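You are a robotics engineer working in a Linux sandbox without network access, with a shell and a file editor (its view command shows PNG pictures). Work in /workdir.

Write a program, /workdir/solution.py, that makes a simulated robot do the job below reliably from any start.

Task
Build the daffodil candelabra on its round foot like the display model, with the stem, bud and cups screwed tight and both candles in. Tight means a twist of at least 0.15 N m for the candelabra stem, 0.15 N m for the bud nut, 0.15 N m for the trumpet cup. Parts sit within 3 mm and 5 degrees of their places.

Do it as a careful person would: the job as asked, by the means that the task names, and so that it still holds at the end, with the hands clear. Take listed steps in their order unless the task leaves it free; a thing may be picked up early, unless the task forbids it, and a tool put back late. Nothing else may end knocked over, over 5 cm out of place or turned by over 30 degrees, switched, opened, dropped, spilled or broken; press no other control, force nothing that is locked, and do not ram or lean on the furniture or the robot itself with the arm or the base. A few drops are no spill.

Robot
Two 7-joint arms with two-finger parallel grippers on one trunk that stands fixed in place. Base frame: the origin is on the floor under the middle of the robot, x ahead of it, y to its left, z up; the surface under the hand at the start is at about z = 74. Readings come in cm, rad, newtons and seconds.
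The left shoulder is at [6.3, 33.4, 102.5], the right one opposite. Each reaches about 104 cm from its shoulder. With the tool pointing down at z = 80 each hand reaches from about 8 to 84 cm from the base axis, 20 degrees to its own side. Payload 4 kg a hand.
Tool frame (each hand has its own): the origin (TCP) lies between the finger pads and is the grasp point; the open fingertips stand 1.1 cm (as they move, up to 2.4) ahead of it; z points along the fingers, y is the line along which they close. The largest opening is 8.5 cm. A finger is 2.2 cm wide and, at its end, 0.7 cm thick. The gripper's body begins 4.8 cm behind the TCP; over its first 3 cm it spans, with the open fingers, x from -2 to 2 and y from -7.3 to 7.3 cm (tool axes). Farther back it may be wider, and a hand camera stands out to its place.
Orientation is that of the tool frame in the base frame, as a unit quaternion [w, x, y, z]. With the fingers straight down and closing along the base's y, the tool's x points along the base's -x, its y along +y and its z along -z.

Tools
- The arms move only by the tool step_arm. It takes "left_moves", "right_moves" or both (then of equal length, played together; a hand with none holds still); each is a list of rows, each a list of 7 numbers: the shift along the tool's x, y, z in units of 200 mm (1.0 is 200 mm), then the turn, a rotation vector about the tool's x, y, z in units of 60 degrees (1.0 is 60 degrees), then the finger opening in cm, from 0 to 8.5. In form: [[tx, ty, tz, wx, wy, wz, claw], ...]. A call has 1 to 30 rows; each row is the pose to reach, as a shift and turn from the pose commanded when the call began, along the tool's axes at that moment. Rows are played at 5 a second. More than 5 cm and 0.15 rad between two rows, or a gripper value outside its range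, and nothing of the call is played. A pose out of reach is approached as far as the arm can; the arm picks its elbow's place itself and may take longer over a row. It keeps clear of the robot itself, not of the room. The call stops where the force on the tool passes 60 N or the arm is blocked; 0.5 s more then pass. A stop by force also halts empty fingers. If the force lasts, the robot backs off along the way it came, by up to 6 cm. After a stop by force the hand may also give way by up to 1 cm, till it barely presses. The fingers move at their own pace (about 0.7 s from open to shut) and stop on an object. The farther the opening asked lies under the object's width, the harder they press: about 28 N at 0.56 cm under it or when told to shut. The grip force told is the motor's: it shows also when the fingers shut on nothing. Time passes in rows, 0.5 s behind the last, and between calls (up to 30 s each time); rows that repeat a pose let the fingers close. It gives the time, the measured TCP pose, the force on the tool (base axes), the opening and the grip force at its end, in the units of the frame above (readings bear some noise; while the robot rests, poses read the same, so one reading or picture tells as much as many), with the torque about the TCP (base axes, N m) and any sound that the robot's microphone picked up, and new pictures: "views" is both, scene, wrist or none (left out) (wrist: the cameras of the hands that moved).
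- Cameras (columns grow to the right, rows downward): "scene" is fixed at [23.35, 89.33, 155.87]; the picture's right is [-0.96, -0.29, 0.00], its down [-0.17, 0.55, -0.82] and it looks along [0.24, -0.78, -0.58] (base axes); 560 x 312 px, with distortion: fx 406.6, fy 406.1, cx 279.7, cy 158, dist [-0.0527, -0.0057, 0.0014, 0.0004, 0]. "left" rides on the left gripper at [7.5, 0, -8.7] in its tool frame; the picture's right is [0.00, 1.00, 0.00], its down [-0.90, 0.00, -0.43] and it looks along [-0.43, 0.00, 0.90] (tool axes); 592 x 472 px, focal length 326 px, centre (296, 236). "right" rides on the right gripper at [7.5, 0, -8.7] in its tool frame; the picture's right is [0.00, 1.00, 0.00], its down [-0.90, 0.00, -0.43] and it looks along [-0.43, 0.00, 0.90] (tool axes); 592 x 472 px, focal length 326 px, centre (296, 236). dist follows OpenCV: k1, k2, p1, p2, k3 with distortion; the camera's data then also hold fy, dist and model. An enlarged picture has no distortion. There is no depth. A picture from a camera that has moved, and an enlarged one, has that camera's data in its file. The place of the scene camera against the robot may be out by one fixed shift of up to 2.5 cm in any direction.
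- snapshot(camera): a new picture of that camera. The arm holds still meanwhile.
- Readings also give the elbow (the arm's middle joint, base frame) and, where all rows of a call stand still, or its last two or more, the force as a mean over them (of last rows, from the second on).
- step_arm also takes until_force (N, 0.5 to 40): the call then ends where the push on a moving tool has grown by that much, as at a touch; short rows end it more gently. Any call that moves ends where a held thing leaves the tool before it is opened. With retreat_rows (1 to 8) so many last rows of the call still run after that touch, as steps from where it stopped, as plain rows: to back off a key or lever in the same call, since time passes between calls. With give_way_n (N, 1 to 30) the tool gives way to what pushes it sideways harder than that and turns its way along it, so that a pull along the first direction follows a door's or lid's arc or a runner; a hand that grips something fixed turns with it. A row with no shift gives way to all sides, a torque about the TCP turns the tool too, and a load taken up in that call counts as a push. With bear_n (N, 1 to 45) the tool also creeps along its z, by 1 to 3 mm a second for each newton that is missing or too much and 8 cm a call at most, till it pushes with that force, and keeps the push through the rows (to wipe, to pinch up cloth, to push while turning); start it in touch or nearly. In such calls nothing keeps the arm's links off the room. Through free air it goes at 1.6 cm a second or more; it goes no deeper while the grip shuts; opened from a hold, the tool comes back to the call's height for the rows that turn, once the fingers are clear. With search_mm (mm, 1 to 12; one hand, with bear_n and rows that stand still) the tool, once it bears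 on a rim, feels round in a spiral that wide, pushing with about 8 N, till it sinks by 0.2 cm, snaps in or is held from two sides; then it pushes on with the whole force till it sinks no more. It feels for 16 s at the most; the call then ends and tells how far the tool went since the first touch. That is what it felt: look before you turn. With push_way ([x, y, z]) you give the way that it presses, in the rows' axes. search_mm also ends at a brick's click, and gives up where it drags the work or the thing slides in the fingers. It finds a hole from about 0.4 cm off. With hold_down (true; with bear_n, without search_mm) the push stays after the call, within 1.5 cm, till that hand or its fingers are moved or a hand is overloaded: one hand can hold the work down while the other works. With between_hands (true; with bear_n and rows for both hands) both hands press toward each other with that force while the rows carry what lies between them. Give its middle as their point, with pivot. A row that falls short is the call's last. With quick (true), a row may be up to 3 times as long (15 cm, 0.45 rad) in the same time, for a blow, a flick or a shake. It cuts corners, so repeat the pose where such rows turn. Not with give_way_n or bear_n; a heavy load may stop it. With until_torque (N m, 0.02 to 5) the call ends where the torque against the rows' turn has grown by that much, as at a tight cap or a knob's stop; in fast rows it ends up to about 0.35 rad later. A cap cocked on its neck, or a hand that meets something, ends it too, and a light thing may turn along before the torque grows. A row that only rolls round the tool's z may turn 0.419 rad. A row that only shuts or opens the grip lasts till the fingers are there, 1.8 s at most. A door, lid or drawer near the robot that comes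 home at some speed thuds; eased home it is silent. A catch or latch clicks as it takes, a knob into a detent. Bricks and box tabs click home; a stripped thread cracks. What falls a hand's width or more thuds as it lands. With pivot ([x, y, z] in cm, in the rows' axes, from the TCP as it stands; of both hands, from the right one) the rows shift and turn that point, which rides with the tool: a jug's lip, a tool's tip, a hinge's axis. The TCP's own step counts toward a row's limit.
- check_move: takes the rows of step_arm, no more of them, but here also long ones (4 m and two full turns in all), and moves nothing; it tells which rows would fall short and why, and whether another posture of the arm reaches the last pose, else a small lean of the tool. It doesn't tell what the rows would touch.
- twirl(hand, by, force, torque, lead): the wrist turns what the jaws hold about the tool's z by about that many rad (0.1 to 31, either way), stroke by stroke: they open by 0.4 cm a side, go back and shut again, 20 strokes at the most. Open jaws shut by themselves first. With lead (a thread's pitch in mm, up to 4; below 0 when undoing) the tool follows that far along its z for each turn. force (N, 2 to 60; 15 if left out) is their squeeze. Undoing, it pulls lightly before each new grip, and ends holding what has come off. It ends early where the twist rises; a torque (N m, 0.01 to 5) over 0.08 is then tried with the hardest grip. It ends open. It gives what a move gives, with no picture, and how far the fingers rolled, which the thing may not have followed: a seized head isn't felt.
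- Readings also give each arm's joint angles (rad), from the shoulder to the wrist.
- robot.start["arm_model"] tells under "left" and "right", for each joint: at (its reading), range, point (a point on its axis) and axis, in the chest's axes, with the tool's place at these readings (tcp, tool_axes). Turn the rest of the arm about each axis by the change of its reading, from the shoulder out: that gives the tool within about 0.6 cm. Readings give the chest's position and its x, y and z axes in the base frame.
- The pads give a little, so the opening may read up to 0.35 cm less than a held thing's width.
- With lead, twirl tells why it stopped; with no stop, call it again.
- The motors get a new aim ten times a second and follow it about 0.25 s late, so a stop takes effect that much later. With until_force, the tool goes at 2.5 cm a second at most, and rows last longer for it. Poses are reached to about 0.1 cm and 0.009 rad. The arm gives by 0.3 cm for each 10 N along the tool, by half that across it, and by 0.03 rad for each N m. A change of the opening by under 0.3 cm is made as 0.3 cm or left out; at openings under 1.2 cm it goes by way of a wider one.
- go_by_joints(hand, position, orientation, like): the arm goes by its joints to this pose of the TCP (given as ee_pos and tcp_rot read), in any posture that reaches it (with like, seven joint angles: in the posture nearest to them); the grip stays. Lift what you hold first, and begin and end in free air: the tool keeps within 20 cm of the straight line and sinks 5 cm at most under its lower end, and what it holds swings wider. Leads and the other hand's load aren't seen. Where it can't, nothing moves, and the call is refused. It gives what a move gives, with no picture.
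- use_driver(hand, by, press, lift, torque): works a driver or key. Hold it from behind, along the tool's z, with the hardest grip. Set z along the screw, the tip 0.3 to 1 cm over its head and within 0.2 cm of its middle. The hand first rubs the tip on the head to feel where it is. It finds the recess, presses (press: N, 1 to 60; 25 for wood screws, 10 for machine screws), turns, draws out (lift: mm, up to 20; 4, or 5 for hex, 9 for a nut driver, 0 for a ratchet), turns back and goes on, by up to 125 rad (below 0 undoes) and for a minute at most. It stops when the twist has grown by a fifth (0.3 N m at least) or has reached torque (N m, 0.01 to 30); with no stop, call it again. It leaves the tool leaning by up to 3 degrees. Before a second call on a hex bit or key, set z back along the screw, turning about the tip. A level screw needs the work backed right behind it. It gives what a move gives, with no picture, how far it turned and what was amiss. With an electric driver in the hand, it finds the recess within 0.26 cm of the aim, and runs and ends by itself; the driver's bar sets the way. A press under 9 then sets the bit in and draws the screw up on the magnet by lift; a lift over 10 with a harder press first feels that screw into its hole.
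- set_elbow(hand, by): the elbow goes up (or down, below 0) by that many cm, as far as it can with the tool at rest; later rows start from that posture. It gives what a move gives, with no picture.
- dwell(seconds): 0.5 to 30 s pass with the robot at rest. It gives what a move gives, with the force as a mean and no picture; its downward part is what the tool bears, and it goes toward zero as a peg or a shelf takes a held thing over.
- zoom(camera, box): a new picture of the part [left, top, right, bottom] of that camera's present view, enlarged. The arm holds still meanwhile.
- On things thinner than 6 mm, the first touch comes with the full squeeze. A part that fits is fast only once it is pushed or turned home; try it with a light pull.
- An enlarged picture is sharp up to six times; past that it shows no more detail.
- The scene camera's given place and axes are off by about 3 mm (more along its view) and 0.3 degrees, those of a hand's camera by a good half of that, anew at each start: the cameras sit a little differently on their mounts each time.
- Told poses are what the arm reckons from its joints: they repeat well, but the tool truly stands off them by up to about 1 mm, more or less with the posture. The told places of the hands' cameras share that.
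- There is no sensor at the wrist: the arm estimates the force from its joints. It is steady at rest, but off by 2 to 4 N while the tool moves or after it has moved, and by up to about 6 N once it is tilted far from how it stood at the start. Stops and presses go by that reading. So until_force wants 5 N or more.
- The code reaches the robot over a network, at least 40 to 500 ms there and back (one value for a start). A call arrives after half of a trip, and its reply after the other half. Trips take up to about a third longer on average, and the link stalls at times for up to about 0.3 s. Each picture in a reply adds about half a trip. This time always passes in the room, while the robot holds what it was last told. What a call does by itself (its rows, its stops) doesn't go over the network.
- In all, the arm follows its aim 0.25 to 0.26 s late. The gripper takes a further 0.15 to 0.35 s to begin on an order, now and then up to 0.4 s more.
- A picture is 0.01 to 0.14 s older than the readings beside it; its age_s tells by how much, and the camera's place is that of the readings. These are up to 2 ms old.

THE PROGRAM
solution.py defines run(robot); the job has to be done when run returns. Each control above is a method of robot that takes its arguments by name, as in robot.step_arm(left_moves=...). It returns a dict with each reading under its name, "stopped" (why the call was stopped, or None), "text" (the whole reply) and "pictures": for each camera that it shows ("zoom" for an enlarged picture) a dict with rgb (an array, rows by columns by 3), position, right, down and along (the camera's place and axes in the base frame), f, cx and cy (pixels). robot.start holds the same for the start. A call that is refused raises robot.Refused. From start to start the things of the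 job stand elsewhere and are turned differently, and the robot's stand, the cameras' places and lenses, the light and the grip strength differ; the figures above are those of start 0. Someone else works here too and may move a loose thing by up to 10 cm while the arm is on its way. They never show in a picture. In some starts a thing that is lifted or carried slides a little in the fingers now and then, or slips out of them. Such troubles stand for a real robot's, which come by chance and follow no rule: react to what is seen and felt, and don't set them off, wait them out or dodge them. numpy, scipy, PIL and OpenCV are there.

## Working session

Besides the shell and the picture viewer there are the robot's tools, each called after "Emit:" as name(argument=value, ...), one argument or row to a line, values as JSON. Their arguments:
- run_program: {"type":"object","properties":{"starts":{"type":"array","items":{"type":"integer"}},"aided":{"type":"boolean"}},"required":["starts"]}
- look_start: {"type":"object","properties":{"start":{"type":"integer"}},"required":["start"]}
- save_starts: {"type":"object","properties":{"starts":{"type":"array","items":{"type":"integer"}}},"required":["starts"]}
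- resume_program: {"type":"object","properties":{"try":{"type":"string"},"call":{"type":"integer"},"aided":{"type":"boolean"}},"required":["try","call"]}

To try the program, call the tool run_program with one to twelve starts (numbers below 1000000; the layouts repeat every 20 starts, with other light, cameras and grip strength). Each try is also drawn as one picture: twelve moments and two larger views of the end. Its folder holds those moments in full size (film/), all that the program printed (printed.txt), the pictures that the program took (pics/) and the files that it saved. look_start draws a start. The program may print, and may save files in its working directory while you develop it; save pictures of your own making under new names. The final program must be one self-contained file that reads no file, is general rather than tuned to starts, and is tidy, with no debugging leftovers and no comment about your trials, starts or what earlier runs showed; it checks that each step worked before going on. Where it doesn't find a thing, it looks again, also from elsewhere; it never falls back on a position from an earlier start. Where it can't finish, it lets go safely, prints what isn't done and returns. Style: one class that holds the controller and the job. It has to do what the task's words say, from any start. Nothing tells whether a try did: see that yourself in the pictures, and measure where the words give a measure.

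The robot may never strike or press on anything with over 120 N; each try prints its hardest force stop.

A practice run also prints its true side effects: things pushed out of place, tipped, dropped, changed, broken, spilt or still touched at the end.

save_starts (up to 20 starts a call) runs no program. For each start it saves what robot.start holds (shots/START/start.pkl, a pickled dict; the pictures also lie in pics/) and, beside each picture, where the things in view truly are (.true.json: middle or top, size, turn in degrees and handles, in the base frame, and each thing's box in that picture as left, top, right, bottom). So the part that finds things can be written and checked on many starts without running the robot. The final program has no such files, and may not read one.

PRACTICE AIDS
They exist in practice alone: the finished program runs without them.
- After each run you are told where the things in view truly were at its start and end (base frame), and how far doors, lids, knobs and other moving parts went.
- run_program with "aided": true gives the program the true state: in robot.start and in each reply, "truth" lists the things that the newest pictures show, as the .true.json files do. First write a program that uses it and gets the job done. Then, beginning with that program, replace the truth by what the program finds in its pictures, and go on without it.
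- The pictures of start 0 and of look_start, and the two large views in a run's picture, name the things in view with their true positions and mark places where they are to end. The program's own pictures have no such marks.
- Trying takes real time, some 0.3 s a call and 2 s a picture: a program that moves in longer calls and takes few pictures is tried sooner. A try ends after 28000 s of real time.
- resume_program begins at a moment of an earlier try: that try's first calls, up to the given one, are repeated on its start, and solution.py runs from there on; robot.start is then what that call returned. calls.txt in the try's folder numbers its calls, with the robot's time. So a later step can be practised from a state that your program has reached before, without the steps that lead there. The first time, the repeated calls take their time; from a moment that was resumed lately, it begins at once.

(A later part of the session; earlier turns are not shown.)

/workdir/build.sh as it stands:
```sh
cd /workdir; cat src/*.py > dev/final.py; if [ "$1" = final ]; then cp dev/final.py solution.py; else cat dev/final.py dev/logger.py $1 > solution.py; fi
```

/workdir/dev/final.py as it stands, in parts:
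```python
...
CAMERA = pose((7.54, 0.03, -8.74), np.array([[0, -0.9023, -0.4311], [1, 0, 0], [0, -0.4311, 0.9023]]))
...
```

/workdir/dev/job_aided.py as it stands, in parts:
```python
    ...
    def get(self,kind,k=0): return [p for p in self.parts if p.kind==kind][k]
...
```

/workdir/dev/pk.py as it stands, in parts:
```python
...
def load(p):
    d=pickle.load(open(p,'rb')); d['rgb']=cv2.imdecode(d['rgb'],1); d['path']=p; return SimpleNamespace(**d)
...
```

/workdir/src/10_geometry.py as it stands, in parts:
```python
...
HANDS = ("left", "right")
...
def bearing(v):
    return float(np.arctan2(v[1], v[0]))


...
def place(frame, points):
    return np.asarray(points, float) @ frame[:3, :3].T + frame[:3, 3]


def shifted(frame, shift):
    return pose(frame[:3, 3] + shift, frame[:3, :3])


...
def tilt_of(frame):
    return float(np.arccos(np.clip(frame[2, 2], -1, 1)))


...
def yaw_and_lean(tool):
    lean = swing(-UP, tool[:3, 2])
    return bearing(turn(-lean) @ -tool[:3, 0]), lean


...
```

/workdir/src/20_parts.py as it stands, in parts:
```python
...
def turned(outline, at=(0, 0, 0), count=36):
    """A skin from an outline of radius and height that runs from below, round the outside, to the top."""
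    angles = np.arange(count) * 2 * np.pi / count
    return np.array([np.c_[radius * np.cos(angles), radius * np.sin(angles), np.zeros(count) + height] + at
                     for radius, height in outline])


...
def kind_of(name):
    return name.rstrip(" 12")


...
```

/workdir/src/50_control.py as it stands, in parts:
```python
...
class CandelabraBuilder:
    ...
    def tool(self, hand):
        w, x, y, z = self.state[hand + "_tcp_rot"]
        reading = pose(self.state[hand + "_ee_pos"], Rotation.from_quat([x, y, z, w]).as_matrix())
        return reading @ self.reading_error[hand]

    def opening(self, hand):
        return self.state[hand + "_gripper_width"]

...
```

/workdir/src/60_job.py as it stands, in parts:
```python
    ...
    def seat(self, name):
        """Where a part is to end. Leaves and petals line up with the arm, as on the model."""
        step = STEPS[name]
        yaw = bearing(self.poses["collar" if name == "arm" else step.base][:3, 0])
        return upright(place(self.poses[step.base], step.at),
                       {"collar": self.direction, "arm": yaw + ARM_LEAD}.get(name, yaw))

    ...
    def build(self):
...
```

```bash
cd /workdir && sed -n 1,270p src/60_job.py
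```

```text
    def take_stock(self):
        """Find the furniture of the job and all its parts, large things first."""
        names = ["riser", "board 1", "board 2", "candle block", "foot", "arm", "stem", "collar",
                 "petals 1", "petals 2", "candle 1", "candle 2", "cup 1", "cup 2", "bud"]
        views = []
        for stations in (SURVEY, SECOND_SURVEY):
            if any(name not in self.poses for name in names):
                views += self.survey(stations)
            for name in names:
                frame = None if name in self.poses else self.spot(views, name, *WORK_AREA)
                if frame is not None:
                    self.poses.update(dict.fromkeys((name, "model") if name == "riser" else (name,), frame))
        for name in ("foot", *STEPS):
            if name not in self.poses:
                self.poses[name] = pose((45, 0, TABLE))
                self.mislaid.add(name)
        for slab, kind, yaw in product(("board 1", "board 2"), BOARDS, (0, np.pi)):
            if slab in self.poses and kind not in self.poses:
                frame = self.poses[slab] @ upright((0, 0, 0), yaw)
                parts = np.array([self.poses[name][:2, 3] for name in BOARDS[kind]])
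                posts = place(frame, [(*post, 0) for post in BOARDS[kind].values()])[:, :2]
                if all(np.linalg.norm(parts - post, axis=1).min() < 2.5 for post in posts):
                    self.poses[kind] = frame
                    del self.poses[slab]
        self.table_area = cv2.convexHull(self.obstacles(["model"])[:-1, :2].astype(np.float32))

    def stud_point(self, views, name):
        """A part's seat, from the edges of its base near there."""
        step = STEPS[name]
        cover = [(shape_named(other).mesh, self.poses[other]) for other in {*self.built, name} - {step.base}
                 if not self.holder_of(other)]
        frame, _ = fit(views, shape_named(step.base).mesh, self.poses[step.base], [0.15] * 3 + [0.004] * 3,
                       step.at + step.tip / 2 * UP, cover, near=3.5)
        return place(frame, step.at)

    def measure_load(self, hand, *also):
        """See how the part really sits in the fingers. Gives the view, which takes in the given points too."""
        load = self.load[hand]
        shape = shape_named(load.name)
        view = self.picture(hand, np.vstack([place(self.poses[load.name], shape.cloud[::5]),
                                             *[ball(point, 1.6) for point in also]]))
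        bare, tool = copy(view), self.tool(hand)
        bare.cover = view.cover[:-1]
        slides = [(0, 0, 0)], list(product((-0.5, 0, 0.5), (0, 0.7), (-0.3, -0.15, 0, 0.15, 0.3)))
        for trials in slides:
            guesses = [tool @ pose((x, 0, z), turn([0, angle, 0])) @ load.frame for x, z, angle in trials]
            frame, support = max((fit([bare], shape.mesh, guess, [0.25, 0.04, 0.25, 0.02, 0.1, 0.05], load.point,
                                      reach=0.4, axes=tool[:3, :3]) for guess in guesses),
                                 key=lambda result: result[1])
            if support > GOOD_FIT + 0.08:
                break
        if support > GOOD_FIT - 0.1:
            load.frame = inverse(tool) @ frame
            self.poses[load.name] = frame
        return view

    # ------------------------------------------------------------ planning

    def seat(self, name):
        """Where a part is to end. Leaves and petals line up with the arm, as on the model."""
        step = STEPS[name]
        yaw = bearing(self.poses["collar" if name == "arm" else step.base][:3, 0])
        return upright(place(self.poses[step.base], step.at),
                       {"collar": self.direction, "arm": yaw + ARM_LEAD}.get(name, yaw))

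    def seats(self, name):
        """A part's seat, turned in all the ways that are as good."""
        period = np.pi / 9 if GRIPS[kind_of(name)][0].yaws is None else shape_named(name).period
        return [self.seat(name) @ upright((0, 0, 0), yaw) for yaw in np.arange(0, 2 * np.pi - 0.01, period)]

    def free_spots(self, name):
        """A few clear spots on the table, near a part and easy to reach."""
        points, middle = self.obstacles([name])[::2, :2], self.middle(name)
        size = np.linalg.norm(shape_named(name).cloud[:, :2], axis=1).max()
        rated = []
        for spot in grid_of((30, -44, TABLE), (62, 44, TABLE), 2.0):
            room = np.linalg.norm(points - spot[:2], axis=1).min() - size
            if room > 1.5 and cv2.pointPolygonTest(self.table_area, tuple(map(float, spot[:2])), True) > size + 1:
                rated.append((np.linalg.norm(spot - middle) / 8 + abs(spot[0] - 46) / 10 - min(room, 7), spot))
        spots = []
        for _, spot in sorted(rated, key=lambda item: item[0]):
            if all(np.linalg.norm(spot - other) > 7 for other in spots):
                spots.append(spot)
        return spots[:5]

    def resting_places(self, name, tilt):
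        """Poses on the table for a part at a tilt; if it lies, then with its top toward the robot."""
        frame, cloud = self.poses[name], shape_named(name).cloud
        axes = turn(unit(swing(frame[:3, 2], UP)) * (tilt_of(frame) - tilt)) @ frame[:3, :3]
        yaws = np.radians([140, 180, 220]) - bearing(axes[:, 2]) if tilt else np.radians(np.arange(0, 360, 30))
        return [pose(spot - np.min(cloud @ axes[2]) * UP, turn(yaw * UP) @ axes)
                for spot, yaw in product(self.free_spots(name), yaws)]

    def grips(self, name):
        """Ways to grip a part from above: cost, the tool's pose in the part's frame, and the grip."""
        frame, options = self.poses[name], []
        leans = np.radians([0, 12, 24, 35, 45, 55, 65, 78, 90])
        for grip in GRIPS[kind_of(name)][:None if tilt_of(frame) > 0.6 else 1]:
            yaws = np.radians(grip.yaws) if grip.yaws else bearing(frame[2, :2]) + np.radians(np.arange(0, 360, 15))
            for yaw, skew, lean in product(yaws, np.radians(grip.skews), np.r_[leans, -leans[1:]]):
                axes = turn([0, grip.slope, 0]) @ turn((yaw + skew) * UP) @ FINGERS_DOWN @ turn([0, lean, 0])
                rise = frame[2, :3] @ axes
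                if rise[2] > -0.45 or abs(rise[1]) > 0.45:
                    continue
                cost = grip.cost + 2 * abs(skew) + 3 * abs(lean) + 3 * (1 + rise[2]) + 3 * abs(rise[1])
                for extra, bite, aside in ((0, grip.bite, 0), (0.4, 0.6, 0.3), (0.8, 0.45, 0.45)):
                    offset = (aside * np.sign(rise[0]) * (abs(rise[0]) > 0.1), 0, bite - fingertip(grip.width))
                    options.append((cost + extra, pose(grip.point + axes @ offset, axes), grip))
        return sorted(options, key=lambda option: option[0])

    def plan_pick(self, name, seats):
        """How a hand can take a part so that it can bring it to one of the seats; None if neither can."""
        frame, points = self.poses[name], self.obstacles([name])
        own, best = place(frame, shape_named(name).cloud), (np.inf, None)
        for cost, in_part, grip in self.grips(name):
            if cost >= best[0]:
                break
            tool = frame @ in_part
            if cost + min(self.effort(hand, tool) for hand in HANDS) >= best[0]:
                continue
            for play in (1.8, 1.0):
                boxes = hand_boxes(grip.width + play)
                gap = min(clearance(tool @ pose((0, 0, -back)), boxes, points) + 0.1 * back for back in (0, 2, 4.5))
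                if gap > 0.5:
                    break
            gap = min(gap, clearance(tool, hand_boxes(grip.width), points))
            if gap < 0.12 or clearance(tool, boxes[BEHIND_FINGERS], own) < 0.3:
                continue
            for hand in HANDS:
                total = cost + self.effort(hand, tool) + 2 * max(0, 0.8 - gap)
                if total < best[0] and self.reaches(hand, tool, tool @ pose((0, 0, -4.5)), shifted(tool, 3.5 * UP)):
                    total += self.plan_put(hand, inverse(in_part), grip.width, seats, points, best[0] - total)[0]
                    if total < best[0]:
                        best = (total, SimpleNamespace(hand=hand, tool=tool, grip=grip, opening=grip.width + play,
                                                       seats=seats))
        return best[1]

    def plan_put(self, hand, in_hand, width, seats, points, limit=np.inf):
        """The cost and the seat, of those given, that best suits a part which sits so in a hand."""
        boxes, best = hand_boxes(width + 1.2), (limit, None)
        tools = [seat @ inverse(in_hand) for seat in seats]
        costs = [max(self.effort(hand, tool), self.effort(hand, shifted(tool, 5.5 * UP))) for tool in tools]
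        for k in np.argsort(costs):
            if costs[k] >= best[0]:
                break
            gap = min(clearance(tools[k] @ pose((0, 0, -back)), boxes, points) for back in (0, 4.5))
            cost = costs[k] + 0.7 * max(0, 2.0 - gap)
            if gap > 0.15 and cost < best[0] and self.reaches(hand, tools[k], shifted(tools[k], 5.5 * UP)):
                best = (cost, seats[k])
        return best if best[1] is not None else (np.inf, None)

    def plan_fetch(self, name):
        """How to take a part: for its seat if that can be, else to set it down better on the table.

        The bud and the cups go onto their short threads only from an upright stand."""
        tilt = tilt_of(self.poses[name])
        if tilt < 0.35 or kind_of(name) not in ("bud", "cup"):
            plan = self.plan_pick(name, self.seats(name))
            if plan:
                plan.for_seat = True
                return plan
        for rest in sorted({rest for rest, _ in shape_named(name).rests if rest < 100}):
            if rest or kind_of(name) in ("bud", "cup", "collar", "petals"):
                plan = self.plan_pick(name, self.resting_places(name, np.radians(rest)))
                if plan:
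                    plan.for_seat = False
                    return plan
        return None

    def holds(self, hand):
        """Poses in which a hand can press both fingertips on the foot's slope, cheapest first."""
        boxes, points, options = hand_boxes(HOLD_OPENING), self.obstacles(["foot"]), []
        for angle, lean in product(np.radians(np.arange(-10, 161, 10)) * SIDE[hand], np.radians([38, 44, 50, 56, 62])):
            outward = level(angle)
            axes = tool_pose((0, 0, 0), angle, lean * level(angle + np.pi / 2))[:3, :3]
            touch = self.poses["foot"][:3, 3] + 3.5 * outward + 0.9 * UP
            tool = pose(touch - axes @ (-1.1, 0, fingertip(HOLD_OPENING)), axes)
            ready = shifted(tool, 4 * outward + 4 * UP)
            cost = max(self.effort(hand, tool), self.effort(hand, ready)) + max(0, abs(angle) - 1.9)
            gap = clearance(tool, boxes[BEHIND_FINGERS], points) if cost < np.inf else 0
            for way in (shifted(tool, 0.8 * UP), shifted(tool, 2 * outward + 2.5 * UP), ready):
                if gap > 0.5:
                    gap = min(gap, clearance(way, boxes, points))
            if gap > 0.5:
                options.append((cost + 1.5 * max(0, 2 - gap), tool, ready))
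        return sorted(options, key=lambda option: option[0])

    def plan_screwing(self, name):
        """The cost and the plan for one hand to turn a part while the other holds the foot down."""
        grip, best = GRIPS[kind_of(name)][0], (np.inf, None)
        point = place(self.poses[name], grip.point) + (fingertip(grip.width) - grip.bite) * UP
        boxes, points = hand_boxes(grip.width + 1.6), self.obstacles([name])
        rolls = np.radians(np.arange(-140, 141, 10))
        for hand in HANDS:
            facing = bearing(point - self.chains[hand].points[1]) + np.pi
            tools = [tool_pose(point, facing - roll) for roll in rolls]
            free = [clearance(tool, boxes, points) > 0.3 for tool in tools]
            if not self.reaches(hand, tool_pose(point + 4.5 * UP, facing)):
                continue
            for cost, hold, ready in self.holds(OTHER[hand]):
                if cost + 0.8 >= best[0]:
                    break
                if not self.reaches(OTHER[hand], hold, ready):
                    continue
                holder = place(hold, hand_points(HOLD_OPENING))
                holder = holder[holder[:, 2] > point[2] - 5]
                holder, run = np.vstack([holder, holder + UP]), 0
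                for last, tool in enumerate(tools):
                    run = run + 1 if free[last] and clearance(tool, boxes, holder) > 1.4 else 0
                    if run > 4:
                        first = last + 1 - min(run, 16)
                        sweep = rolls[last] - rolls[first]
                        total = cost + 2 / sweep + max(self.effort(hand, tools[k]) for k in (first, last))
                        if total < best[0]:
                            best = (total, SimpleNamespace(hand=hand, start=tools[first], sweep=sweep,
                                                           hold=hold, ready=ready))
        return best

    def plan_direction(self, foot):
        """The direction of the arm that leaves the hands most room to screw, with the foot there; or None."""
        best = (np.inf, None)
        for direction in np.radians(np.arange(0, 180, 15)):
            trial, cost = copy(self), 0
            trial.poses, trial.direction = {**self.poses, "foot": foot}, direction
            for name, step in STEPS.items():
                trial.poses[name] = trial.seat(name)
                if step.turns and cost < best[0]:
                    cost += trial.plan_screwing(name)[0]
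            if cost < best[0]:
                best = (cost, direction)
        return best[1]

    # ------------------------------------------------------------ handling parts

    def close_look(self, name, hand, yaw=None):
        """The stance from which to measure a loose thing."""
        shape = shape_named(name)
        return hand, self.middle(name), min(np.linalg.norm(shape.cloud[0] - shape.middle) + 1.6, 9), yaw

    def stance_to_fetch(self, name):
        plan = self.plan_fetch(name)
        if plan is None:
            return self.close_look(name, HANDS[int(self.middle(name)[1] < 0)])
        return self.close_look(name, plan.hand, yaw_and_lean(plan.tool)[0])

    def pick(self, name, plan):
        hand, grip = plan.hand, plan.grip
        self.use(hand)
        self.travel(hand, plan.tool @ pose((0, 0, -4.5)), plan.opening)
        view = self.picture(hand, place(self.poses[name], shape_named(name).cloud[::5]) + ball(0, 0.8)[:, None])
        frame, support = self.best_fit([view], name, [self.poses[name]])
        moved = np.linalg.norm(place(frame, grip.point) - place(self.poses[name], grip.point))
        if support < GOOD_FIT - 0.12 or moved > 0.6:
            self.shunned.append(plan.tool)
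            raise RuntimeError("it is no longer where it was")
        self.feel_way(hand, plan.tool, 1.0, 10)
        if distance(self.tool(hand), plan.tool) < 0.5:
            self.set_claw(hand, 0)
        if abs(self.opening(hand) - grip.width) > 0.45:
            self.shunned.append(plan.tool)
            self.set_claw(hand, plan.opening)
            raise RuntimeError("the fingers missed it")
        in_hand = inverse(self.tool(hand)) @ self.poses[name]
        self.load[hand] = SimpleNamespace(name=name, width=grip.width, point=grip.point,
                                          frame=shifted(in_hand, place(in_hand, grip.point) * (0, -1, 0)))
        self.line(hand, shifted(self.tool(hand), 3.5 * UP), 0.8)

    def choose_seat(self, hand, seats):
        load = self.load[hand]
```

```bash
cd /workdir && sed -n 270,520p src/60_job.py
```

```text
        load = self.load[hand]
        seat = self.plan_put(hand, load.frame, load.width, seats, self.obstacles())[1]
        if seat is None:
            raise RuntimeError("the hand can't bring it to its place")
        return seat

    def release(self, hand, frame):
        load, self.load[hand] = self.load[hand], None
        self.poses[load.name] = frame
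        self.set_claw(hand, load.width + 1.2)
        self.back_off(hand)

    def set_down(self, hand, seats):
        """Put the load on the table in one of the poses."""
        load, seat = self.load[hand], self.choose_seat(hand, seats)
        self.travel(hand, shifted(seat, 2.0 * UP) @ inverse(load.frame))
        self.measure_load(hand)
        self.settle(hand, shifted(seat, 0.9 * UP) @ inverse(load.frame))
        self.feel_way(hand, shifted(seat, -0.2 * UP) @ inverse(load.frame), 0.12, 6)
        self.release(hand, seat)

    def insert(self, hand):
        """Bring the load over its stud or cup, feel it in and let go."""
        load = self.load[hand]
        name, step = load.name, STEPS[load.name]
        views = self.find("foot", lambda: (hand, self.seat(name)[:3, 3] + step.tip / 2 * UP, 7, yaw_and_lean(
            self.choose_seat(hand, self.seats(name)) @ inverse(load.frame))[0]))
        seat = self.choose_seat(hand, self.seats(name))

        def over_seat(height):
            return shifted(seat, height * UP) @ inverse(load.frame)

        def entered():
            return self.poses[name][2, 3] - seat[2, 3] < max(step.tip - 0.3, step.drop + 0.3)

        self.travel(hand, over_seat(step.tip + 3.2))
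        views.append(self.measure_load(hand, seat[:3, 3] + step.tip * UP))
        if self.best_fit(views[-1:], "foot", [self.poses["foot"]], 0.2)[1] < GOOD_FIT - 0.2:
            self.shunned.append(self.tool(hand))
            raise RuntimeError("the candelabra is no longer where it was")
        seat = pose(self.stud_point(views, name), seat[:3, :3])
        self.line(hand, over_seat(step.tip + 0.4), 0.8)
        self.measure_load(hand)
        self.settle(hand, over_seat(step.tip + 0.35))
        self.feel_way(hand, over_seat(step.drop - 0.12), 0.12, 6)
        if not entered():
            self.step(hand, [[0] * 7] * 3, bear_n=8, search_mm=4, push_way=(-self.tool(hand)[2, :3]).tolist())
        if not entered():
            raise RuntimeError("it didn't go on")
        self.turned[name] = 0.0
        self.release(hand, shifted(seat, step.drop * UP))

    def near_seat(self, name):
        off = self.poses[name][:3, 3] - self.seat(name)[:3, 3]
        return (np.linalg.norm(off[:2]) < 0.6 and abs(off[2]) < STEPS[name].tip + 0.5 and not self.holder_of(name)
                and name not in self.mislaid and tilt_of(self.poses[name]) < 0.14)

    def bring(self, name):
        """Get a part onto its seat, or at least into a pose from which that can be done."""
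        if not self.holder_of(name):
            self.find(name, lambda: self.stance_to_fetch(name))
            if STEPS[name].turns and self.near_seat(name):
                return
            plan = self.plan_fetch(name)
            if plan is None:
                raise RuntimeError("there is no way to grip it")
            self.pick(name, plan)
            if not plan.for_seat:
                self.set_down(plan.hand, plan.seats)
                return
        self.insert(self.holder_of(name))

    def height_on_seat(self, name):
        """How high over its seat a part is seen to sit; None unless it sits straight and in line."""
        if not self.near_seat(name):
            return None
        shape, step, foot = shape_named(name), STEPS[name], self.poses["foot"]
        views = self.find("foot", lambda: (self.active, place(self.seat(name), shape.middle), 7, None))
        expected = self.poses["foot"] @ inverse(foot) @ self.poses[name]
        phases = (0, 1 / 3, 2 / 3) if step.turns and shape.period else (0,)
        self.poses[name], support = self.best_fit(
            views, name, [expected @ upright((0, 0, 0), phase * shape.period) for phase in phases])
        frame = self.poses[name]
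        off = frame[:3, 3] - self.stud_point(views, name)
        lined_up = kind_of(name) in ("arm", "petals")
        skew = wrap(bearing(frame[:3, 0]) - bearing(self.seat(name)[:3, 0]), shape.period) if lined_up else 0
        if support < GOOD_FIT - 0.05 or np.linalg.norm(off[:2]) > 0.25 or max(tilt_of(frame), abs(skew)) > 0.07:
            self.shunned.append(self.tool(self.active))
            return None
        self.poses[name] = upright(self.seat(name)[:3, 3] + (off[2] > 0.2) * off[2] * UP, bearing(frame[:3, 0]))
        return off[2]

    # ------------------------------------------------------------ screwing

    def hold_foot(self, hand, plan):
        self.travel(hand, plan.ready, HOLD_OPENING)
        self.line(hand, shifted(plan.hold, 0.7 * UP), 1.5)
        self.step(hand, [[0] * 6 + [HOLD_OPENING]] * 8, bear_n=25, hold_down=True,
                  push_way=(-self.tool(hand)[2, :3]).tolist())
        if distance(self.tool(hand), plan.hold) > 1.0 or self.state[hand + "_force"][2] < 12:
            self.shunned.append(plan.hold)
            raise RuntimeError("the other hand didn't get hold of the foot")

    def centre_on(self, name, plan):
        """Look at the part between the open fingers from both ends of the stroke. Gives the pose to turn it from."""
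        hand, grip, views = plan.hand, GRIPS[kind_of(name)][0], []
        for angle in (plan.sweep, -plan.sweep):
            self.step(hand, roll_rows(0, angle, 0.4, self.claw[hand]))
            views.append(self.picture(hand, ball(place(self.poses[name], grip.point), 3.2)))
        frame, support = fit(views, shape_named(name).mesh, self.poses[name], [0.2, 0.2, 0.15, 0.01, 0.01, 0.1],
                             grip.point, reach=0.4)
        shift = place(frame, grip.point) - place(self.poses[name], grip.point)
        return shifted(plan.start, shift * (support > GOOD_FIT - 0.1))

    def guarded_stroke(self, hand, width, sweep, lead):
        """Turn slowly till the fingers slip or the twist is at its limit. Gives the angle and the twist."""
        self.set_claw(hand, 0)
        if abs(self.opening(hand) - width) > 0.45:
            raise RuntimeError("it is not between the fingers")
        before = yaw_and_lean(self.tool(hand))[0]
        stopped = self.step(hand, roll_rows(0, sweep, 0.1, 0, lead), until_torque=TWIST_LIMIT)
        if stopped:
            self.step(hand, roll_rows(0, 0.1, 0.06, 0))
        angle = wrap(before - yaw_and_lean(self.tool(hand))[0] - 1) + 1
        twist = self.state[hand + "_torque"][2]
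        self.set_claw(hand, width + 0.9)
        twist -= self.state[hand + "_torque"][2]
        self.step(hand, roll_rows(0, -angle, 0.4, width + 0.9))
        return angle, TWIST_LIMIT if stopped else twist

    def screw(self, name):
        """Run a part down its thread and tighten it. True if it was felt to be tight."""
        plan, step, width = self.plan_screwing(name)[1], STEPS[name], GRIPS[kind_of(name)][0].width
        if plan is None:
            raise RuntimeError("there is no room to turn it and hold the foot")
        hand, holder, thread = plan.hand, OTHER[plan.hand], 2 * np.pi * step.turns
        self.use(hand)
        self.travel(hand, shifted(plan.start, 4.5 * UP), width + 1.6)
        self.feel_way(hand, plan.start, 1.0, 10)
        if distance(self.tool(hand), plan.start) > 0.6:
            raise RuntimeError("the fingers didn't get round it")
        self.hold_foot(holder, plan)
        start, lead, first = self.centre_on(name, plan), step.drop / thread, self.turned.get(name, thread)
        self.settle(hand, start)
        turned, twists, tight = first, [], False
        while not tight and turned < max(thread, first) + 5 * np.pi and len(twists) < 24:
            if turned < thread - 4:
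                angle = min(plan.sweep, thread - 3 - turned)
                rows = [[0] * 7] + roll_rows(0, angle, 0.4, 0, lead)
                self.step(hand, rows + [rows[-1][:6] + [width + 0.9]] + roll_rows(angle, 0, 0.4, width + 0.9, lead))
                self.claw[hand] = width + 0.9
            else:
                angle, twist = self.guarded_stroke(hand, width, plan.sweep, lead * (turned < thread))
                twists.append(twist)
            self.turned[name] = turned = turned + angle
            centred = shifted(start, -lead * (min(turned, thread) - min(first, thread)) * UP)
            if distance(self.tool(hand), centred) > 0.12:
                self.line(hand, centred)
            tight = len(twists) > 2 and (min(twists[-2:]) >= TWIST_LIMIT
                                         or turned > thread + 6 and np.median(twists[-3:]) >= TIGHT)
        self.poses[name] = pose(self.seat(name)[:3, 3], self.poses[name][:3, :3])
        self.line(holder, shifted(self.tool(holder), 1.0 * UP), 1.0)
        self.line(holder, plan.ready, 1.5)
        self.park(holder)
        self.back_off(hand)
        return tight

    # ------------------------------------------------------------ the job

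    def prepare_foot(self):
        """Choose the way the arm will point; if the foot stands too cramped for any, move it first."""
        self.find("foot", lambda: self.close_look("foot", HANDS[int(self.middle("foot")[1] < 0)]))
        self.direction = self.plan_direction(self.poses["foot"])
        if self.direction is None:
            spot = next((spot for spot in self.free_spots("foot") if self.plan_direction(pose(spot)) is not None), None)
            seats = [upright(spot, yaw) for yaw in np.radians(np.arange(0, 360, 30))] if spot is not None else []
            plan = self.plan_pick("foot", seats)
            if plan is None:
                raise LookupError("there is no room to build")
            self.pick("foot", plan)
            self.set_down(plan.hand, seats)

    def install(self, name):
        """Work at a part till it is seen on its seat, and felt tight if it is screwed."""
        tight, trouble = not STEPS[name].turns, "it doesn't sit right"
        for _ in range(ATTEMPTS):
            try:
                if self.direction is None:
                    self.prepare_foot()
                    continue
                height = self.height_on_seat(name)
                if height is not None and height < 0.2 and tight:
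                    self.built.append(name)
                    return
                if height is not None and STEPS[name].turns:
                    tight = self.screw(name)
                else:
                    self.bring(name)
            except RuntimeError as mishap:
                trouble = str(mishap)
                print(f"{name}: {trouble}")
                self.draw_back()
        raise LookupError(f"{name}: {trouble}")

    def draw_back(self):
        """Get both hands out of touch; a load stays held."""
        for hand in HANDS:
            with suppress(RuntimeError):
                if self.load[hand]:
                    self.line(hand, shifted(self.tool(hand), 3.5 * UP), 0.8)
                elif self.tool(hand)[2, 3] < TABLE + 29:
                    self.set_claw(hand, max(self.claw[hand], self.opening(hand) + 1.2))
                    self.back_off(hand)

    def let_go(self):
        """Set down what is still held and take the hands away."""
        for hand in HANDS:
            if self.load[hand]:
                name = self.load[hand].name
                with suppress(RuntimeError):
                    self.set_down(hand, self.resting_places(name, 0) + self.resting_places(name, np.pi / 2))
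            with suppress(RuntimeError):
                if self.load[hand]:
                    self.feel_way(hand, shifted(self.tool(hand), (TABLE - self.tool(hand)[2, 3]) * UP), 0.5, 8)
                    self.release(hand, self.poses[self.load[hand].name])
                self.park(hand)

    def build(self):
        try:
            self.take_stock()
            for name in STEPS:
                self.install(name)
            for name in ("candle 1", "candle 2"):
                self.built.remove(name)
                self.install(name)
        except (RuntimeError, LookupError) as trouble:
            print(f"Stopped: {trouble}")
        self.let_go()
        missing = [name for name in STEPS if name not in self.built]
        print("Not done: " + ", ".join(missing) if missing else "The candelabra is built.")


def run(robot):
    CandelabraBuilder(robot).build()
```

```bash
cd /workdir && cat dev/vis.py dev/fake.py dev/t_stock.py dev/pk.py; nproc; free -g
```

```text
import sys,glob,os,pickle,time; sys.path.insert(0,'/workdir/dev')
import numpy as np, cv2, pk
np.set_printoptions(precision=3,suppress=True,linewidth=160)
for f in sorted(glob.glob('/workdir/src/*.py'))[:3]: exec(open(f).read())
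exec(''.join(open(f).read() for f in sorted(glob.glob('/workdir/src/*.py'))[3:]))
def V(p,mount=None):
    d=pk.load(p); v=view_of(d.rgb,d.f,d.centre,d.tool@(CAMERA if mount is None else mount),[(hand_mesh(d.opening),d.tool)]); v.d=d; return v
def draw(v,items,scale=2,cover=()):
    im=cv2.resize(v.rgb,None,fx=scale,fy=scale,interpolation=cv2.INTER_CUBIC)
    for mesh,frame in items:
        p,n=outline(v,mesh,frame); p=p[uncovered(v,p,cover)]
        for u in (project(v,p)+.5)*scale-.5: cv2.circle(im,(int(round(u[0]*4)),int(round(u[1]*4))),4,(0,0,255),-1,cv2.LINE_AA,2)
    return im
def show(ims,cols=2,w=None,names=None): pk.montage(ims,names or ['']*len(ims),'/workdir/view/m.png',cols,w or ims[0].shape[1])
NAMES={'candelabra foot':'foot','leaf collar':'collar','candelabra stem':'stem','candelabra arm':'arm','bud nut':'bud','petal ring':'petals','trumpet cup':'cup','lilac candle':'candle'}
_m={}; C0=shifted(CAMERA,(0,0,.13))
def mounts(run):
    if run not in _m:
        fs=sorted(glob.glob(run+'/*finger.pkl')); out={}
        for k in(0,2):
            vs=[V(f) for f in fs[k:k+2]]
            for v in vs: v.cover=[]; v.frame=C0
            F,s=fit(vs,mesh_of(pad_skins()),pose(),[.3,.3,.3,.003,.003,.003],reach=.5)
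            out[vs[0].d.hand]=inverse(F)@C0
        _m[run]=out
    return _m[run]
def VM(p):
    d=pk.load(p); return V(p,mounts(os.path.dirname(p))[d.hand])
HC={'foot':2.35,'collar':2.1,'stem':5.4,'arm':0.85,'bud':2.1,'petals':.4,'cup':1.9,'candle':5}
def pairs(tag,kind,runs='00[78]*'):
    out=[]
    for r in sorted(glob.glob('/workdir/runs/'+runs)):
        fs=sorted(glob.glob(f'{r}/v*_{tag}_{kind}.pkl')); fs=[f for f in fs if pk.load(f).aim is not None]
        for a,b in zip(fs,fs[1:]):
            if int(os.path.basename(b)[1:4])-int(os.path.basename(a)[1:4])==1: out.append((a,b))
    return out
def surveyviews(r):
    vs=[VM(f) for f in sorted(glob.glob(r+'/*survey.pkl'))]
    for v in vs:
        g=grid_of((34,-40,74),(66,45,74),1.); p=project(v,g); p=p[uncovered(v,g,[])].astype(int); v.tint=np.median(v.chroma[p[:,1],p[:,0]],0)
    return vs
def builder(n=0): return CandelabraBuilder(SimpleNamespace(start=pickle.load(open(f'/workdir/shots/{n%20}/start.pkl','rb')),Refused=KeyError))
def layout(n):
    r=glob.glob(f'/workdir/runs/0[01][09]_start{n}')[0]; T={}
    for f in sorted(glob.glob(r+'/*survey.pkl')):
        for t in pk.load(f).truth:
            k=NAMES.get(t['name']) or {'display riser':'riser','finished display model':'riser','candle block':'candle block'}.get(t['name']) or ('stem board' if t['size'][2]>4 else 'petal board')
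            T.setdefault(k,{})[tuple(np.round(t['centre'][:2]))]=t
    return r,{k:list(v.values()) for k,v in T.items()}
"""kinematic stand-in for dry runs of the aided job"""
import sys,json,pickle,time,os; sys.path.insert(0,'/workdir')
import numpy as np, solution as S
class Fake:
    class Refused(Exception): pass
    def __init__(s,n):
        s.start=pickle.load(open(f'/workdir/shots/{n}/start.pkl','rb')); tr={}
        for c in('scene','left','right'):
            for t in json.load(open(f'/workdir/shots/{n}/pics/000_{c}.true.json'))['things']: tr[(t['name'],tuple(t['centre']))]=t
        s.start['truth']=list(tr.values()); s.s=dict(s.start); s.b=None
    def ret(s):
        s.s['stopped']=None; s.s['text']='chest axes'; s.s['truth']=[t for t in s.start['truth']] if s.b is None or not s.b.parts else []
        return dict(s.s)
    def step_arm(s,left_moves=None,right_moves=None,**k):
        for h,rows in(('left',left_moves),('right',right_moves)):
            if not rows: continue
            assert len(rows)<=30
            last=np.eye(4)
            for r in rows:
                T=S.pose(np.array(r[:3])*20,S.turn(np.array(r[3:6])*np.pi/3)); D=S.inverse(last)@T; last=T; w=S.rotvec_of(D[:3,:3])
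                assert np.linalg.norm(D[:3,3])<=5 and (np.linalg.norm(w)<=.15 or (np.linalg.norm(w[:2])<1e-6 and abs(w[2])<.419)),(D[:3,3],w)
            t=s.b.tool(h)@T; x,y,z,w=S.Rotation.from_matrix(t[:3,:3]).as_quat(); s.s[h+'_ee_pos']=list(t[:3,3].round(2)); s.s[h+'_tcp_rot']=[w,x,y,z]
            q=S.elbow_up_joints(s.b.chains[h],t); s.s[h+'_joint angles']=list(q.round(2)) if q is not None else [0]*6+[S.SIDE[h]*S.wrist_roll(s.b.chains[h],t)]
            s.s[h+'_gripper_width']=r[6]
            if r[6]==0:
                ps=[p for p in s.b.parts if p is s.b.held[h] or np.linalg.norm(S.place(p.frame,(0,0,S.GRIPS[p.kind].height))-t[:3,3])<2.2]
                if ps: s.s[h+'_gripper_width']=S.GRIPS[ps[-1].kind].width
            s.s['t']=round(s.s['t']+len(rows)/5+.7,1)
        return s.ret()
    def pic(s,camera):
        p=dict(s.start['pictures'][camera])
        if camera!='scene':
            c=s.b.tool(camera)@S.CAMERA; p.update(position=c[:3,3],right=c[:3,0],down=c[:3,1],along=c[:3,2],rgb=p['rgb'][:8,:8])
        r=s.ret(); r['pictures']={camera:p,'zoom':p}; return r
    def snapshot(s,camera): return s.pic(camera)
    def zoom(s,camera,box): return s.pic(camera)
    def twirl(s,**k): return s.ret()
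    def check_move(s,**k): return {}
    def dwell(s,**k): return s.ret()
if __name__=='__main__':
    D='/tmp/fk'+sys.argv[1]; os.makedirs(D,exist_ok=True); os.chdir(D)
    for n in map(int,sys.argv[1:]):
        os.system('rm -f *'); f=Fake(n); b=S.CandelabraBuilder(f); f.b=b; t=time.time()
        try: b.job(); print(n,'ok',f.s['t'],round(time.time()-t))
        except Exception as e: print(n,'FAIL',repr(e),f.s['t'])
        sys.stdout.flush(); os.system("grep -E 'pick|hold plan' log.txt | cut -c1-150")
exec(open('/workdir/dev/vis.py').read())
_bf=CandelabraBuilder.best_fit
for n in map(int,sys.argv[1:]):
    r,T=layout(n); b=builder(n); vs=surveyviews(r); L=[vs,[]]; b.survey=lambda st:L.pop(0); t0=time.time()
    M={}; _d=distinct
    def spot(views,name,lo,hi,M=M):
        global distinct
        S=[];P=[]
        def dd(f,s,c): o=_d(f,s,c); S.extend(x[0] for x in o); return o
        distinct=dd; b.best_fit=lambda *a:(P.append(_bf(b,*a)),P[-1])[1]
        f=CandelabraBuilder.spot(b,views,name,lo,hi); distinct=_d
        k=kind_of(name); tr=T.get(k,[]) if k!='board' else T['stem board']+T['petal board']; good=bad=0
        for s,(fr,su) in zip(S,P):
            c=place(fr,(0,0,HC.get(k,0))); d=min([np.linalg.norm(c[:2]-t['centre'][:2]) for t in tr]+[99])
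            if d<1.5: good=max(good,s+su)
            elif d>3: bad=max(bad,s+su)
        c=None if f is None else place(f,(0,0,HC.get(k,0)))
        e=9 if f is None else min([np.linalg.norm((c-t['centre'])[:3 if k in HC else 2]) for t in tr]+[99])
        M[name]=(good,bad,e); return f
    b.spot=spot; b.take_stock()
    print(n,f'{time.time()-t0:.0f}s',' '.join(f"{k[:3]}{g:.2f}/{bd:.2f}"+(f'(E{e:.1f})' if e>.4 else '') for k,(g,bd,e) in M.items()).replace('0.','.'),[k for k in b.poses if k.startswith('board')],b.mislaid or '',flush=True)
    pickle.dump((b.poses,b.table_area,b.mislaid),open(f'/workdir/dev/stock{n-20}.pkl','wb'))
import pickle,glob,os,cv2,numpy as np
from types import SimpleNamespace
def load(p):
    d=pickle.load(open(p,'rb')); d['rgb']=cv2.imdecode(d['rgb'],1); d['path']=p; return SimpleNamespace(**d)
def montage(ims,names,out,cols=4,w=400):
    t=[]
    for im,n in zip(ims,names):
        im=cv2.resize(im[...,::-1],(w,int(w*im.shape[0]/im.shape[1])),interpolation=cv2.INTER_AREA).copy(); cv2.putText(im,n,(3,14),0,.45,(0,0,255),1); t.append(im)
    while len(t)%cols: t.append(t[0]*0)
    cv2.imwrite(out,np.vstack([np.hstack(t[i:i+cols]) for i in range(0,len(t),cols)]))
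if __name__=='__main__':
    import sys
    fs=[f for a in sys.argv[3:] for f in sorted(glob.glob(a))]
    montage([load(f).rgb for f in fs],[f.split('/')[-2][4:]+' '+os.path.basename(f)[1:-4] for f in fs],'/workdir/view/m.png',int(sys.argv[1]),int(sys.argv[2]))
2
               total        used        free      shared  buff/cache   available
Mem:               3           0           3           0           0           3
Swap:              0           0           0
```

```bash
cd /workdir && export OMP_NUM_THREADS=1 && (nohup python dev/t_stock.py 26 27 28 29 36 37 38 39 > /tmp/stock_a.txt 2>&1 &) ; python - <<'E'
import pickle,glob
f=sorted(glob.glob('/workdir/runs/008_start1/v*.pkl'))[30]
d=pickle.load(open(f,'rb'))
print(f,{k:(v if k not in('rgb','truth') else None) for k,v in d.items()})
for t in d['truth'][:4]: print(t)
E
ls runs/008_start1 | head -20; head -30 runs/008_start1/calls.txt; cat runs/008_start1/printed.txt | tail -5
```

```text
/workdir/runs/008_start1/v031_done_stem.pkl {'rgb': None, 'f': 774.7, 'centre': array([  9., 339.]), 'tool': array([[ 9.97077070e-01,  7.60000000e-02, -2.94451000e-03,
         4.51240239e+01],
       [ 7.60809700e-02, -9.97100000e-01, -1.12210000e-04,
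         1.22252818e+01],
       [-2.86330000e-03, -1.00000000e-04, -1.00003060e+00,
         9.08013248e+01],
       [ 0.00000000e+00,  0.00000000e+00,  0.00000000e+00,
         1.00000000e+00]]), 'frame': array([[ 7.60000000e-02, -8.98393262e-01, -4.32496756e-01,
         5.26700000e+01],
       [-9.97100000e-01, -6.85994855e-02, -3.28997532e-02,
         1.27700000e+01],
       [-1.00000000e-04,  4.33696747e-01, -9.01093242e-01,
         9.95200000e+01],
       [ 0.00000000e+00,  0.00000000e+00,  0.00000000e+00,
         1.00000000e+00]]), 'opening': 3.23, 'hand': 'right', 'truth': None, 'aim': array([47.8      ,  5.9      , 82.5670412]), 'parts': [('foot', array([[ 0.15643447, -0.98768834,  0.        , 47.8       ],
       [ 0.98768834,  0.15643447,  0.        ,  5.9       ],
       [ 0.        ,  0.        ,  1.        , 73.95      ],
       [ 0.        ,  0.        ,  0.        ,  1.        ]]), None), ('collar', array([[ 1. ,  0. ,  0. , 47.7],
       [ 0. ,  1. ,  0. ,  5.9],
       [ 0. ,  0. ,  1. , 76.4],
       [ 0. ,  0. ,  0. ,  1. ]]), None), ('arm', array([[-0.30901699,  0.95105652,  0.        , 50.7       ],
       [-0.95105652, -0.30901699,  0.        , 29.4       ],
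       [ 0.        ,  0.        ,  1.        , 77.75      ],
       [ 0.        ,  0.        ,  0.        ,  1.        ]]), None), ('petals', array([[ 1.74524064e-02,  9.99847695e-01,  0.00000000e+00,
         3.13000000e+01],
       [-9.99847695e-01,  1.74524064e-02,  0.00000000e+00,
        -1.09000000e+01],
       [ 0.00000000e+00,  0.00000000e+00,  1.00000000e+00,
         7.66000000e+01],
       [ 0.00000000e+00,  0.00000000e+00,  0.00000000e+00,
         1.00000000e+00]]), None), ('candle', array([[ 0.2419219 ,  0.97029573,  0.        , 53.1       ],
       [-0.97029573,  0.2419219 ,  0.        , -6.1       ],
       [ 0.        ,  0.        ,  1.        , 74.8       ],
       [ 0.        ,  0.        ,  0.        ,  1.        ]]), None), ('petals', array([[ 1.74524064e-02,  9.99847695e-01,  0.00000000e+00,
         3.14000000e+01],
       [-9.99847695e-01,  1.74524064e-02,  0.00000000e+00,
        -2.04000000e+01],
       [ 0.00000000e+00,  0.00000000e+00,  1.00000000e+00,
         7.66000000e+01],
       [ 0.00000000e+00,  0.00000000e+00,  0.00000000e+00,
         1.00000000e+00]]), None), ('candle', array([[  0.2419219 ,   0.97029573,   0.        ,  54.7       ],
       [ -0.97029573,   0.2419219 ,   0.        , -12.5       ],
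       [  0.        ,   0.        ,   1.        ,  74.8       ],
       [  0.        ,   0.        ,   0.        ,   1.        ]]), None), ('stem', array([[-0.93358043,  0.35836795,  0.        , 47.8       ],
       [-0.35836795, -0.93358043,  0.        ,  5.9       ],
       [ 0.        ,  0.        ,  1.        , 77.75      ],
       [ 0.        ,  0.        ,  0.        ,  1.        ]]), None), ('bud', array([[ -0.27563736,   0.        ,   0.9612617 ,  50.78135044],
       [  0.        ,   1.        ,   0.        , -25.9       ],
       [ -0.9612617 ,   0.        ,  -0.27563736,  75.77883845],
       [  0.        ,   0.        ,   0.        ,   1.        ]]), None), ('cup', array([[ -0.95630476,  -0.2923717 ,   0.        ,  39.1       ],
       [  0.2923717 ,  -0.95630476,   0.        , -23.5       ],
       [  0.        ,   0.        ,   1.        ,  75.4       ],
       [  0.        ,   0.        ,   0.        ,   1.        ]]), None), ('cup', array([[ 0.82903757, -0.5591929 ,  0.        , 29.6       ],
       [ 0.5591929 ,  0.82903757,  0.        ,  1.        ],
       [ 0.        ,  0.        ,  1.        , 74.        ],
       [ 0.        ,  0.        ,  0.        ,  1.        ]]), None)], 't': 318.6}
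{'name': 'candelabra foot', 'centre': [47.4, 5.7, 76.3], 'size': [11.1, 11.1, 4.7], 'yaw': 73.0, 'tilt': 0, 'foot_top_z': [74.0, 78.7]}
{'name': 'leaf collar', 'centre': [47.3, 5.7, 78.5], 'size': [11.3, 3.0, 4.2], 'yaw': -10.0, 'tilt': 0, 'foot_top_z': [76.4, 80.5]}
{'name': 'candelabra arm', 'centre': [50.7, 29.4, 78.6], 'size': [18.2, 2.5, 5.1], 'yaw': -108.0, 'tilt': 0, 'foot_top_z': [76.0, 81.1]}
{'name': 'petal ring', 'centre': [31.3, -10.9, 77.0], 'size': [6.2, 5.5, 0.8], 'yaw': -89.0, 'tilt': 0, 'foot_top_z': [76.6, 77.4]}
calls.txt
film
film.png
log.txt
pics
printed.txt
solution.py
v001_survey.pkl
v002_survey.pkl
v003_finger.pkl
v004_finger.pkl
v005_survey.pkl
v006_survey.pkl
v007_finger.pkl
v008_finger.pkl
v009_loc_foot.pkl
v010_loc_foot.pkl
v011_loc_foot.pkl
v012_loc_collar.pkl
v013_loc_collar.pkl
1 3.1 s step_arm
2 3.4 s snapshot
3 6.9 s step_arm
4 7.2 s snapshot
5 7.7 s zoom
6 8.1 s zoom
7 11.4 s step_arm
8 11.9 s snapshot
9 14.6 s step_arm
10 14.9 s snapshot
11 15.3 s zoom
12 15.8 s zoom
13 20.1 s step_arm
14 23.2 s step_arm
15 23.5 s snapshot
16 24.0 s zoom
17 26.7 s step_arm
18 27.0 s zoom
19 34.2 s step_arm
20 34.5 s snapshot
21 35.0 s zoom
22 37.5 s step_arm
23 37.8 s zoom
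24 42.1 s step_arm
25 44.8 s step_arm
26 45.8 s step_arm
27 47.2 s step_arm
28 49.0 s step_arm
29 52.1 s step_arm
30 52.4 s zoom
done
```

```bash
cd /workdir && cat > dev/logger.py <<'E'


# ================================================================ development logging (not part of the final program)
import pickle, time, traceback, functools, base64, zlib
np.set_printoptions(precision=2, suppress=True, linewidth=200)
_L = SimpleNamespace(n=0, pics=0, truth=None, depth=0, tag="", f=None, t=0.0, save=True, resume=None, hook=None)
_NAMES = {'foot': 'candelabra foot', 'collar': 'leaf collar', 'stem': 'candelabra stem', 'arm': 'candelabra arm', 'bud': 'bud nut',
          'petals': 'petal ring', 'cup': 'trumpet cup', 'candle': 'lilac candle'}
_HC = {'foot': 2.35, 'collar': 2.1, 'stem': 5.4, 'arm': 0.85, 'bud': 2.1, 'petals': .4, 'cup': 1.9, 'candle': 5}
_B = CandelabraBuilder
def log(*a):
    if _L.f is None: _L.f = open("log.txt", "w")
    print(f"{_L.t:6.1f} #{_L.n} " + " " * _L.depth + " ".join(str(x) for x in a), file=_L.f, flush=True)
def P(F):
    if F is None: return "None"
    return f"{F[:3,3]} y{np.degrees(bearing(F[:3,0])):.0f} t{np.degrees(tilt_of(F)):.1f}"
def T(F):
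    y, l = yaw_and_lean(F); return f"{F[:3,3]} y{np.degrees(y):.0f} l{np.degrees(np.linalg.norm(l)):.0f}"
def err(name, F):
    k = kind_of(name)
    if not _L.truth or F is None or k not in _NAMES: return ""
    c = place(F, (0, 0, _HC[k])); ts = [t for t in _L.truth if t['name'] == _NAMES[k]]
    if not ts: return "(not in truth)"
    t = min(ts, key=lambda t: np.linalg.norm(c - t['centre']))
    return f"ERR{c - t['centre']} true {t['centre']} y{t['yaw']} t{t['tilt']}"
def wrap_method(name, before=None, after=None, indent=True):
    old = getattr(_B, name)
    @functools.wraps(old)
    def new(s, *a, **k):
        if before:
            m = before(s, *a, **k)
            if m is not None: log(name, m)
        _L.depth += indent; c = time.process_time()
        try: r = old(s, *a, **k)
        except BaseException as e:
            _L.depth -= indent; log(name, "RAISED", repr(e)[:200]); raise
        _L.depth -= indent
        if after:
            m = after(s, r, *a, **k)
            if m is not None: log(name, "->", m, f"cpu{time.process_time() - c:.1f}")
        return r
    setattr(_B, name, new)
_call = _B.call
def call(s, control, **k):
    _L.n += 1
    if _L.hook: _L.hook(s, control, k)
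    r = _call(s, control, **k)
    _L.t = r.get("t", _L.t)
    if r.get("truth") is not None and r.get("pictures"): _L.truth = r["truth"]
    if control == "check_move" and "fall short" in r["text"]: log("check_move", r["text"][:400])
    if control == "step_arm":
        o = {a: b for a, b in k.items() if "moves" not in a}; h = "left" if "left_moves" in k else "right"
        heard = [l for l in r["text"].split("\n") if "sound" in l.lower() or "heard" in l.lower()]
        if o or r["stopped"] or heard:
            log("step", h, o, T(s.tool(h)), "F", r[h + "_force"], "tz", r[h + "_torque"][2], "w", r[h + "_gripper_width"], r["stopped"] or "", heard or "",
                [l for l in r["text"].split("\n") if "search" in l or "felt" in l or "sank" in l] if "search_mm" in k else "")
    if control == "go_by_joints": log("go_by_joints", k["hand"], r["stopped"])
    return r
_B.call = call
_picture = _B.picture
def picture(s, hand, points=None):
    v = _picture(s, hand, points); _L.pics += 1
    if _L.save:
        d = dict(rgb=cv2.imencode(".png", v.rgb)[1], f=v.f, centre=v.centre + .5, tool=s.tool(hand), frame=v.frame, opening=s.opening(hand), hand=hand,
                 truth=_L.truth, aim=None, t=_L.t, poses={a: b.copy() for a, b in s.poses.items()}, built=list(s.built), tint=v.tint,
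                 load=s.load[hand] and (s.load[hand].name, s.load[hand].frame.copy()))
        pickle.dump(d, open(f"v{_L.pics:03d}_{_L.tag}.pkl", "wb"))
    return v
_B.picture = picture
def tag(t):
    def f(s, *a, **k):
        n = next((x for x in a if isinstance(x, str) and x not in HANDS), None) or next((l.name for l in s.load.values() if l), "")
        _L.tag = t + "_" + n.replace(" ", ""); return n + f" v{_L.pics + 1}"
    return f
def checkpoint(s, name):
    d = {k: v for k, v in vars(s).items() if k not in ("robot", "state")}
    d["lens"] = {h: dict(rgb=np.zeros((472, 592, 0)), **{k: s.robot.start["pictures"][h][k] for k in ("f", "cx", "cy")}) for h in HANDS}
    pickle.dump(d, open(f"ck{_L.n:04d}.pkl", "wb"))
    return tag("seat")(s, name) + f" (checkpoint {_L.n})"
def name_of(s, hand): return s.load[hand].name if s.load[hand] else ""
wrap_method("take_stock", tag("survey"), lambda s, r: f"mislaid {s.mislaid} " + str([k for k in s.poses if "board" in k]))
wrap_method("calibrate", None, lambda s, r, h: f"{h} {s.mount[h][:3,3] - CAMERA[:3,3] if h in s.mount else None}")
wrap_method("spot", None, lambda s, r, v, n, *a: f"{n} {P(r)}")
wrap_method("best_fit", None, lambda s, r, v, n, g, *a: None if "survey" in _L.tag else f"{n} sup {r[1]:.2f} of {len(g)}")
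wrap_method("match", None, lambda s, r, v, n: f"{n} {P(r)} {err(n, r)}")
wrap_method("find", tag("find"))
wrap_method("install", lambda s, n: "=========== " + n)
wrap_method("height_on_seat", checkpoint, lambda s, r, n: f"{r} {P(s.poses[n])} {err(n, s.poses[n])}")
wrap_method("stud_point", None, lambda s, r, v, n: f"{r} vs seat {r - s.seat(n)[:3,3]}")
wrap_method("measure_load", tag("load"), lambda s, r, h, *a: f"{P(s.poses[name_of(s, h)])} inhand {place(s.load[h].frame, s.load[h].point)} {err(name_of(s, h), s.poses[name_of(s, h)])}")
wrap_method("plan_fetch", None, lambda s, r, n: r and f"{r.hand} {T(r.tool)} for_seat {r.for_seat}" or "None")
wrap_method("plan_direction", None, lambda s, r, f: f"{None if r is None else np.degrees(r)}")
wrap_method("pick", tag("pick"), lambda s, r, n, p: f"w {s.opening(p.hand)} grip {s.state[p.hand + '_grasp_force']}")
wrap_method("set_down", tag("down"))
wrap_method("insert", tag("insert"))
wrap_method("release", lambda s, h, F: f"{P(s.poses[name_of(s, h)])} off {s.poses[name_of(s, h)][:3,3] - F[:3,3]}")
wrap_method("screw", tag("screw"), lambda s, r, n: f"{r} turned {np.degrees(s.turned.get(n, 0)):.0f}")
wrap_method("hold_foot", lambda s, h, p: f"{h} {T(p.hold)} | {p.hand} {T(p.start)} sweep {np.degrees(p.sweep):.0f}", lambda s, r, h, p: f"{s.tool(h)[:3,3] - p.hold[:3,3]}")
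wrap_method("centre_on", None, lambda s, r, n, p: f"{r[:3,3] - p.start[:3,3]} {err(n, shifted(s.poses[n], r[:3,3] - p.start[:3,3]))}")
wrap_method("guarded_stroke", None, lambda s, r, *a: f"{np.degrees(r[0]):.0f} twist {r[1]:.2f}")
wrap_method("travel", lambda s, h, g, *a: f"{h} {T(g)}", indent=False)
wrap_method("unwind", lambda s, h: h)
wrap_method("draw_back", lambda s: "")
wrap_method("let_go", tag("end"))
_fit = fit
def fit(views, mesh, frame, *a, **k):
    r = _fit(views, mesh, frame, *a, **k)
    if k.get("near") or k.get("axes") is not None or "screw" in _L.tag: log("fit", f"sup {r[1]:.2f} moved {r[0][:3,3] - frame[:3,3]}")
    return r
def run(robot):
    try:
        if _L.resume:
            d = pickle.loads(zlib.decompress(base64.b64decode(_L.resume[1]))); _L.n = _L.resume[0]
            b = _B.__new__(_B); lens = d.pop("lens"); vars(b).update(d)
            class R:
                start = {**robot.start, "pictures": lens}
                def __getattr__(s, k): return getattr(robot, k)
            b.robot = R(); b.state = robot.start; b.call("dwell", seconds=0.5); b.take_stock = lambda: None
            inst = b.install; done = set(b.built)
            def install(n):
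                if n in done: done.discard(n)
                else: inst(n)
            b.install = install
        else: b = _B(robot)
        b.build()
        log("END cpu", time.process_time())
    except Exception:
        log(traceback.format_exc()); print("CRASH", traceback.format_exc()[-400:])
E
bash build.sh && python -c "import solution" && cat /tmp/stock_a.txt
```

```text
26 27s ris1.41/1.20 boa1.79/.00 boa1.53/1.05 can1.49/.00 foo1.47/.00 arm1.30/.65 ste1.35/.00 col1.39/.00 pet1.32/.00 pet1.25/.69 can1.31/.00 can1.23/.00 cup1.34/.00 cup1.33/.00 bud1.25/.00 [] 
```

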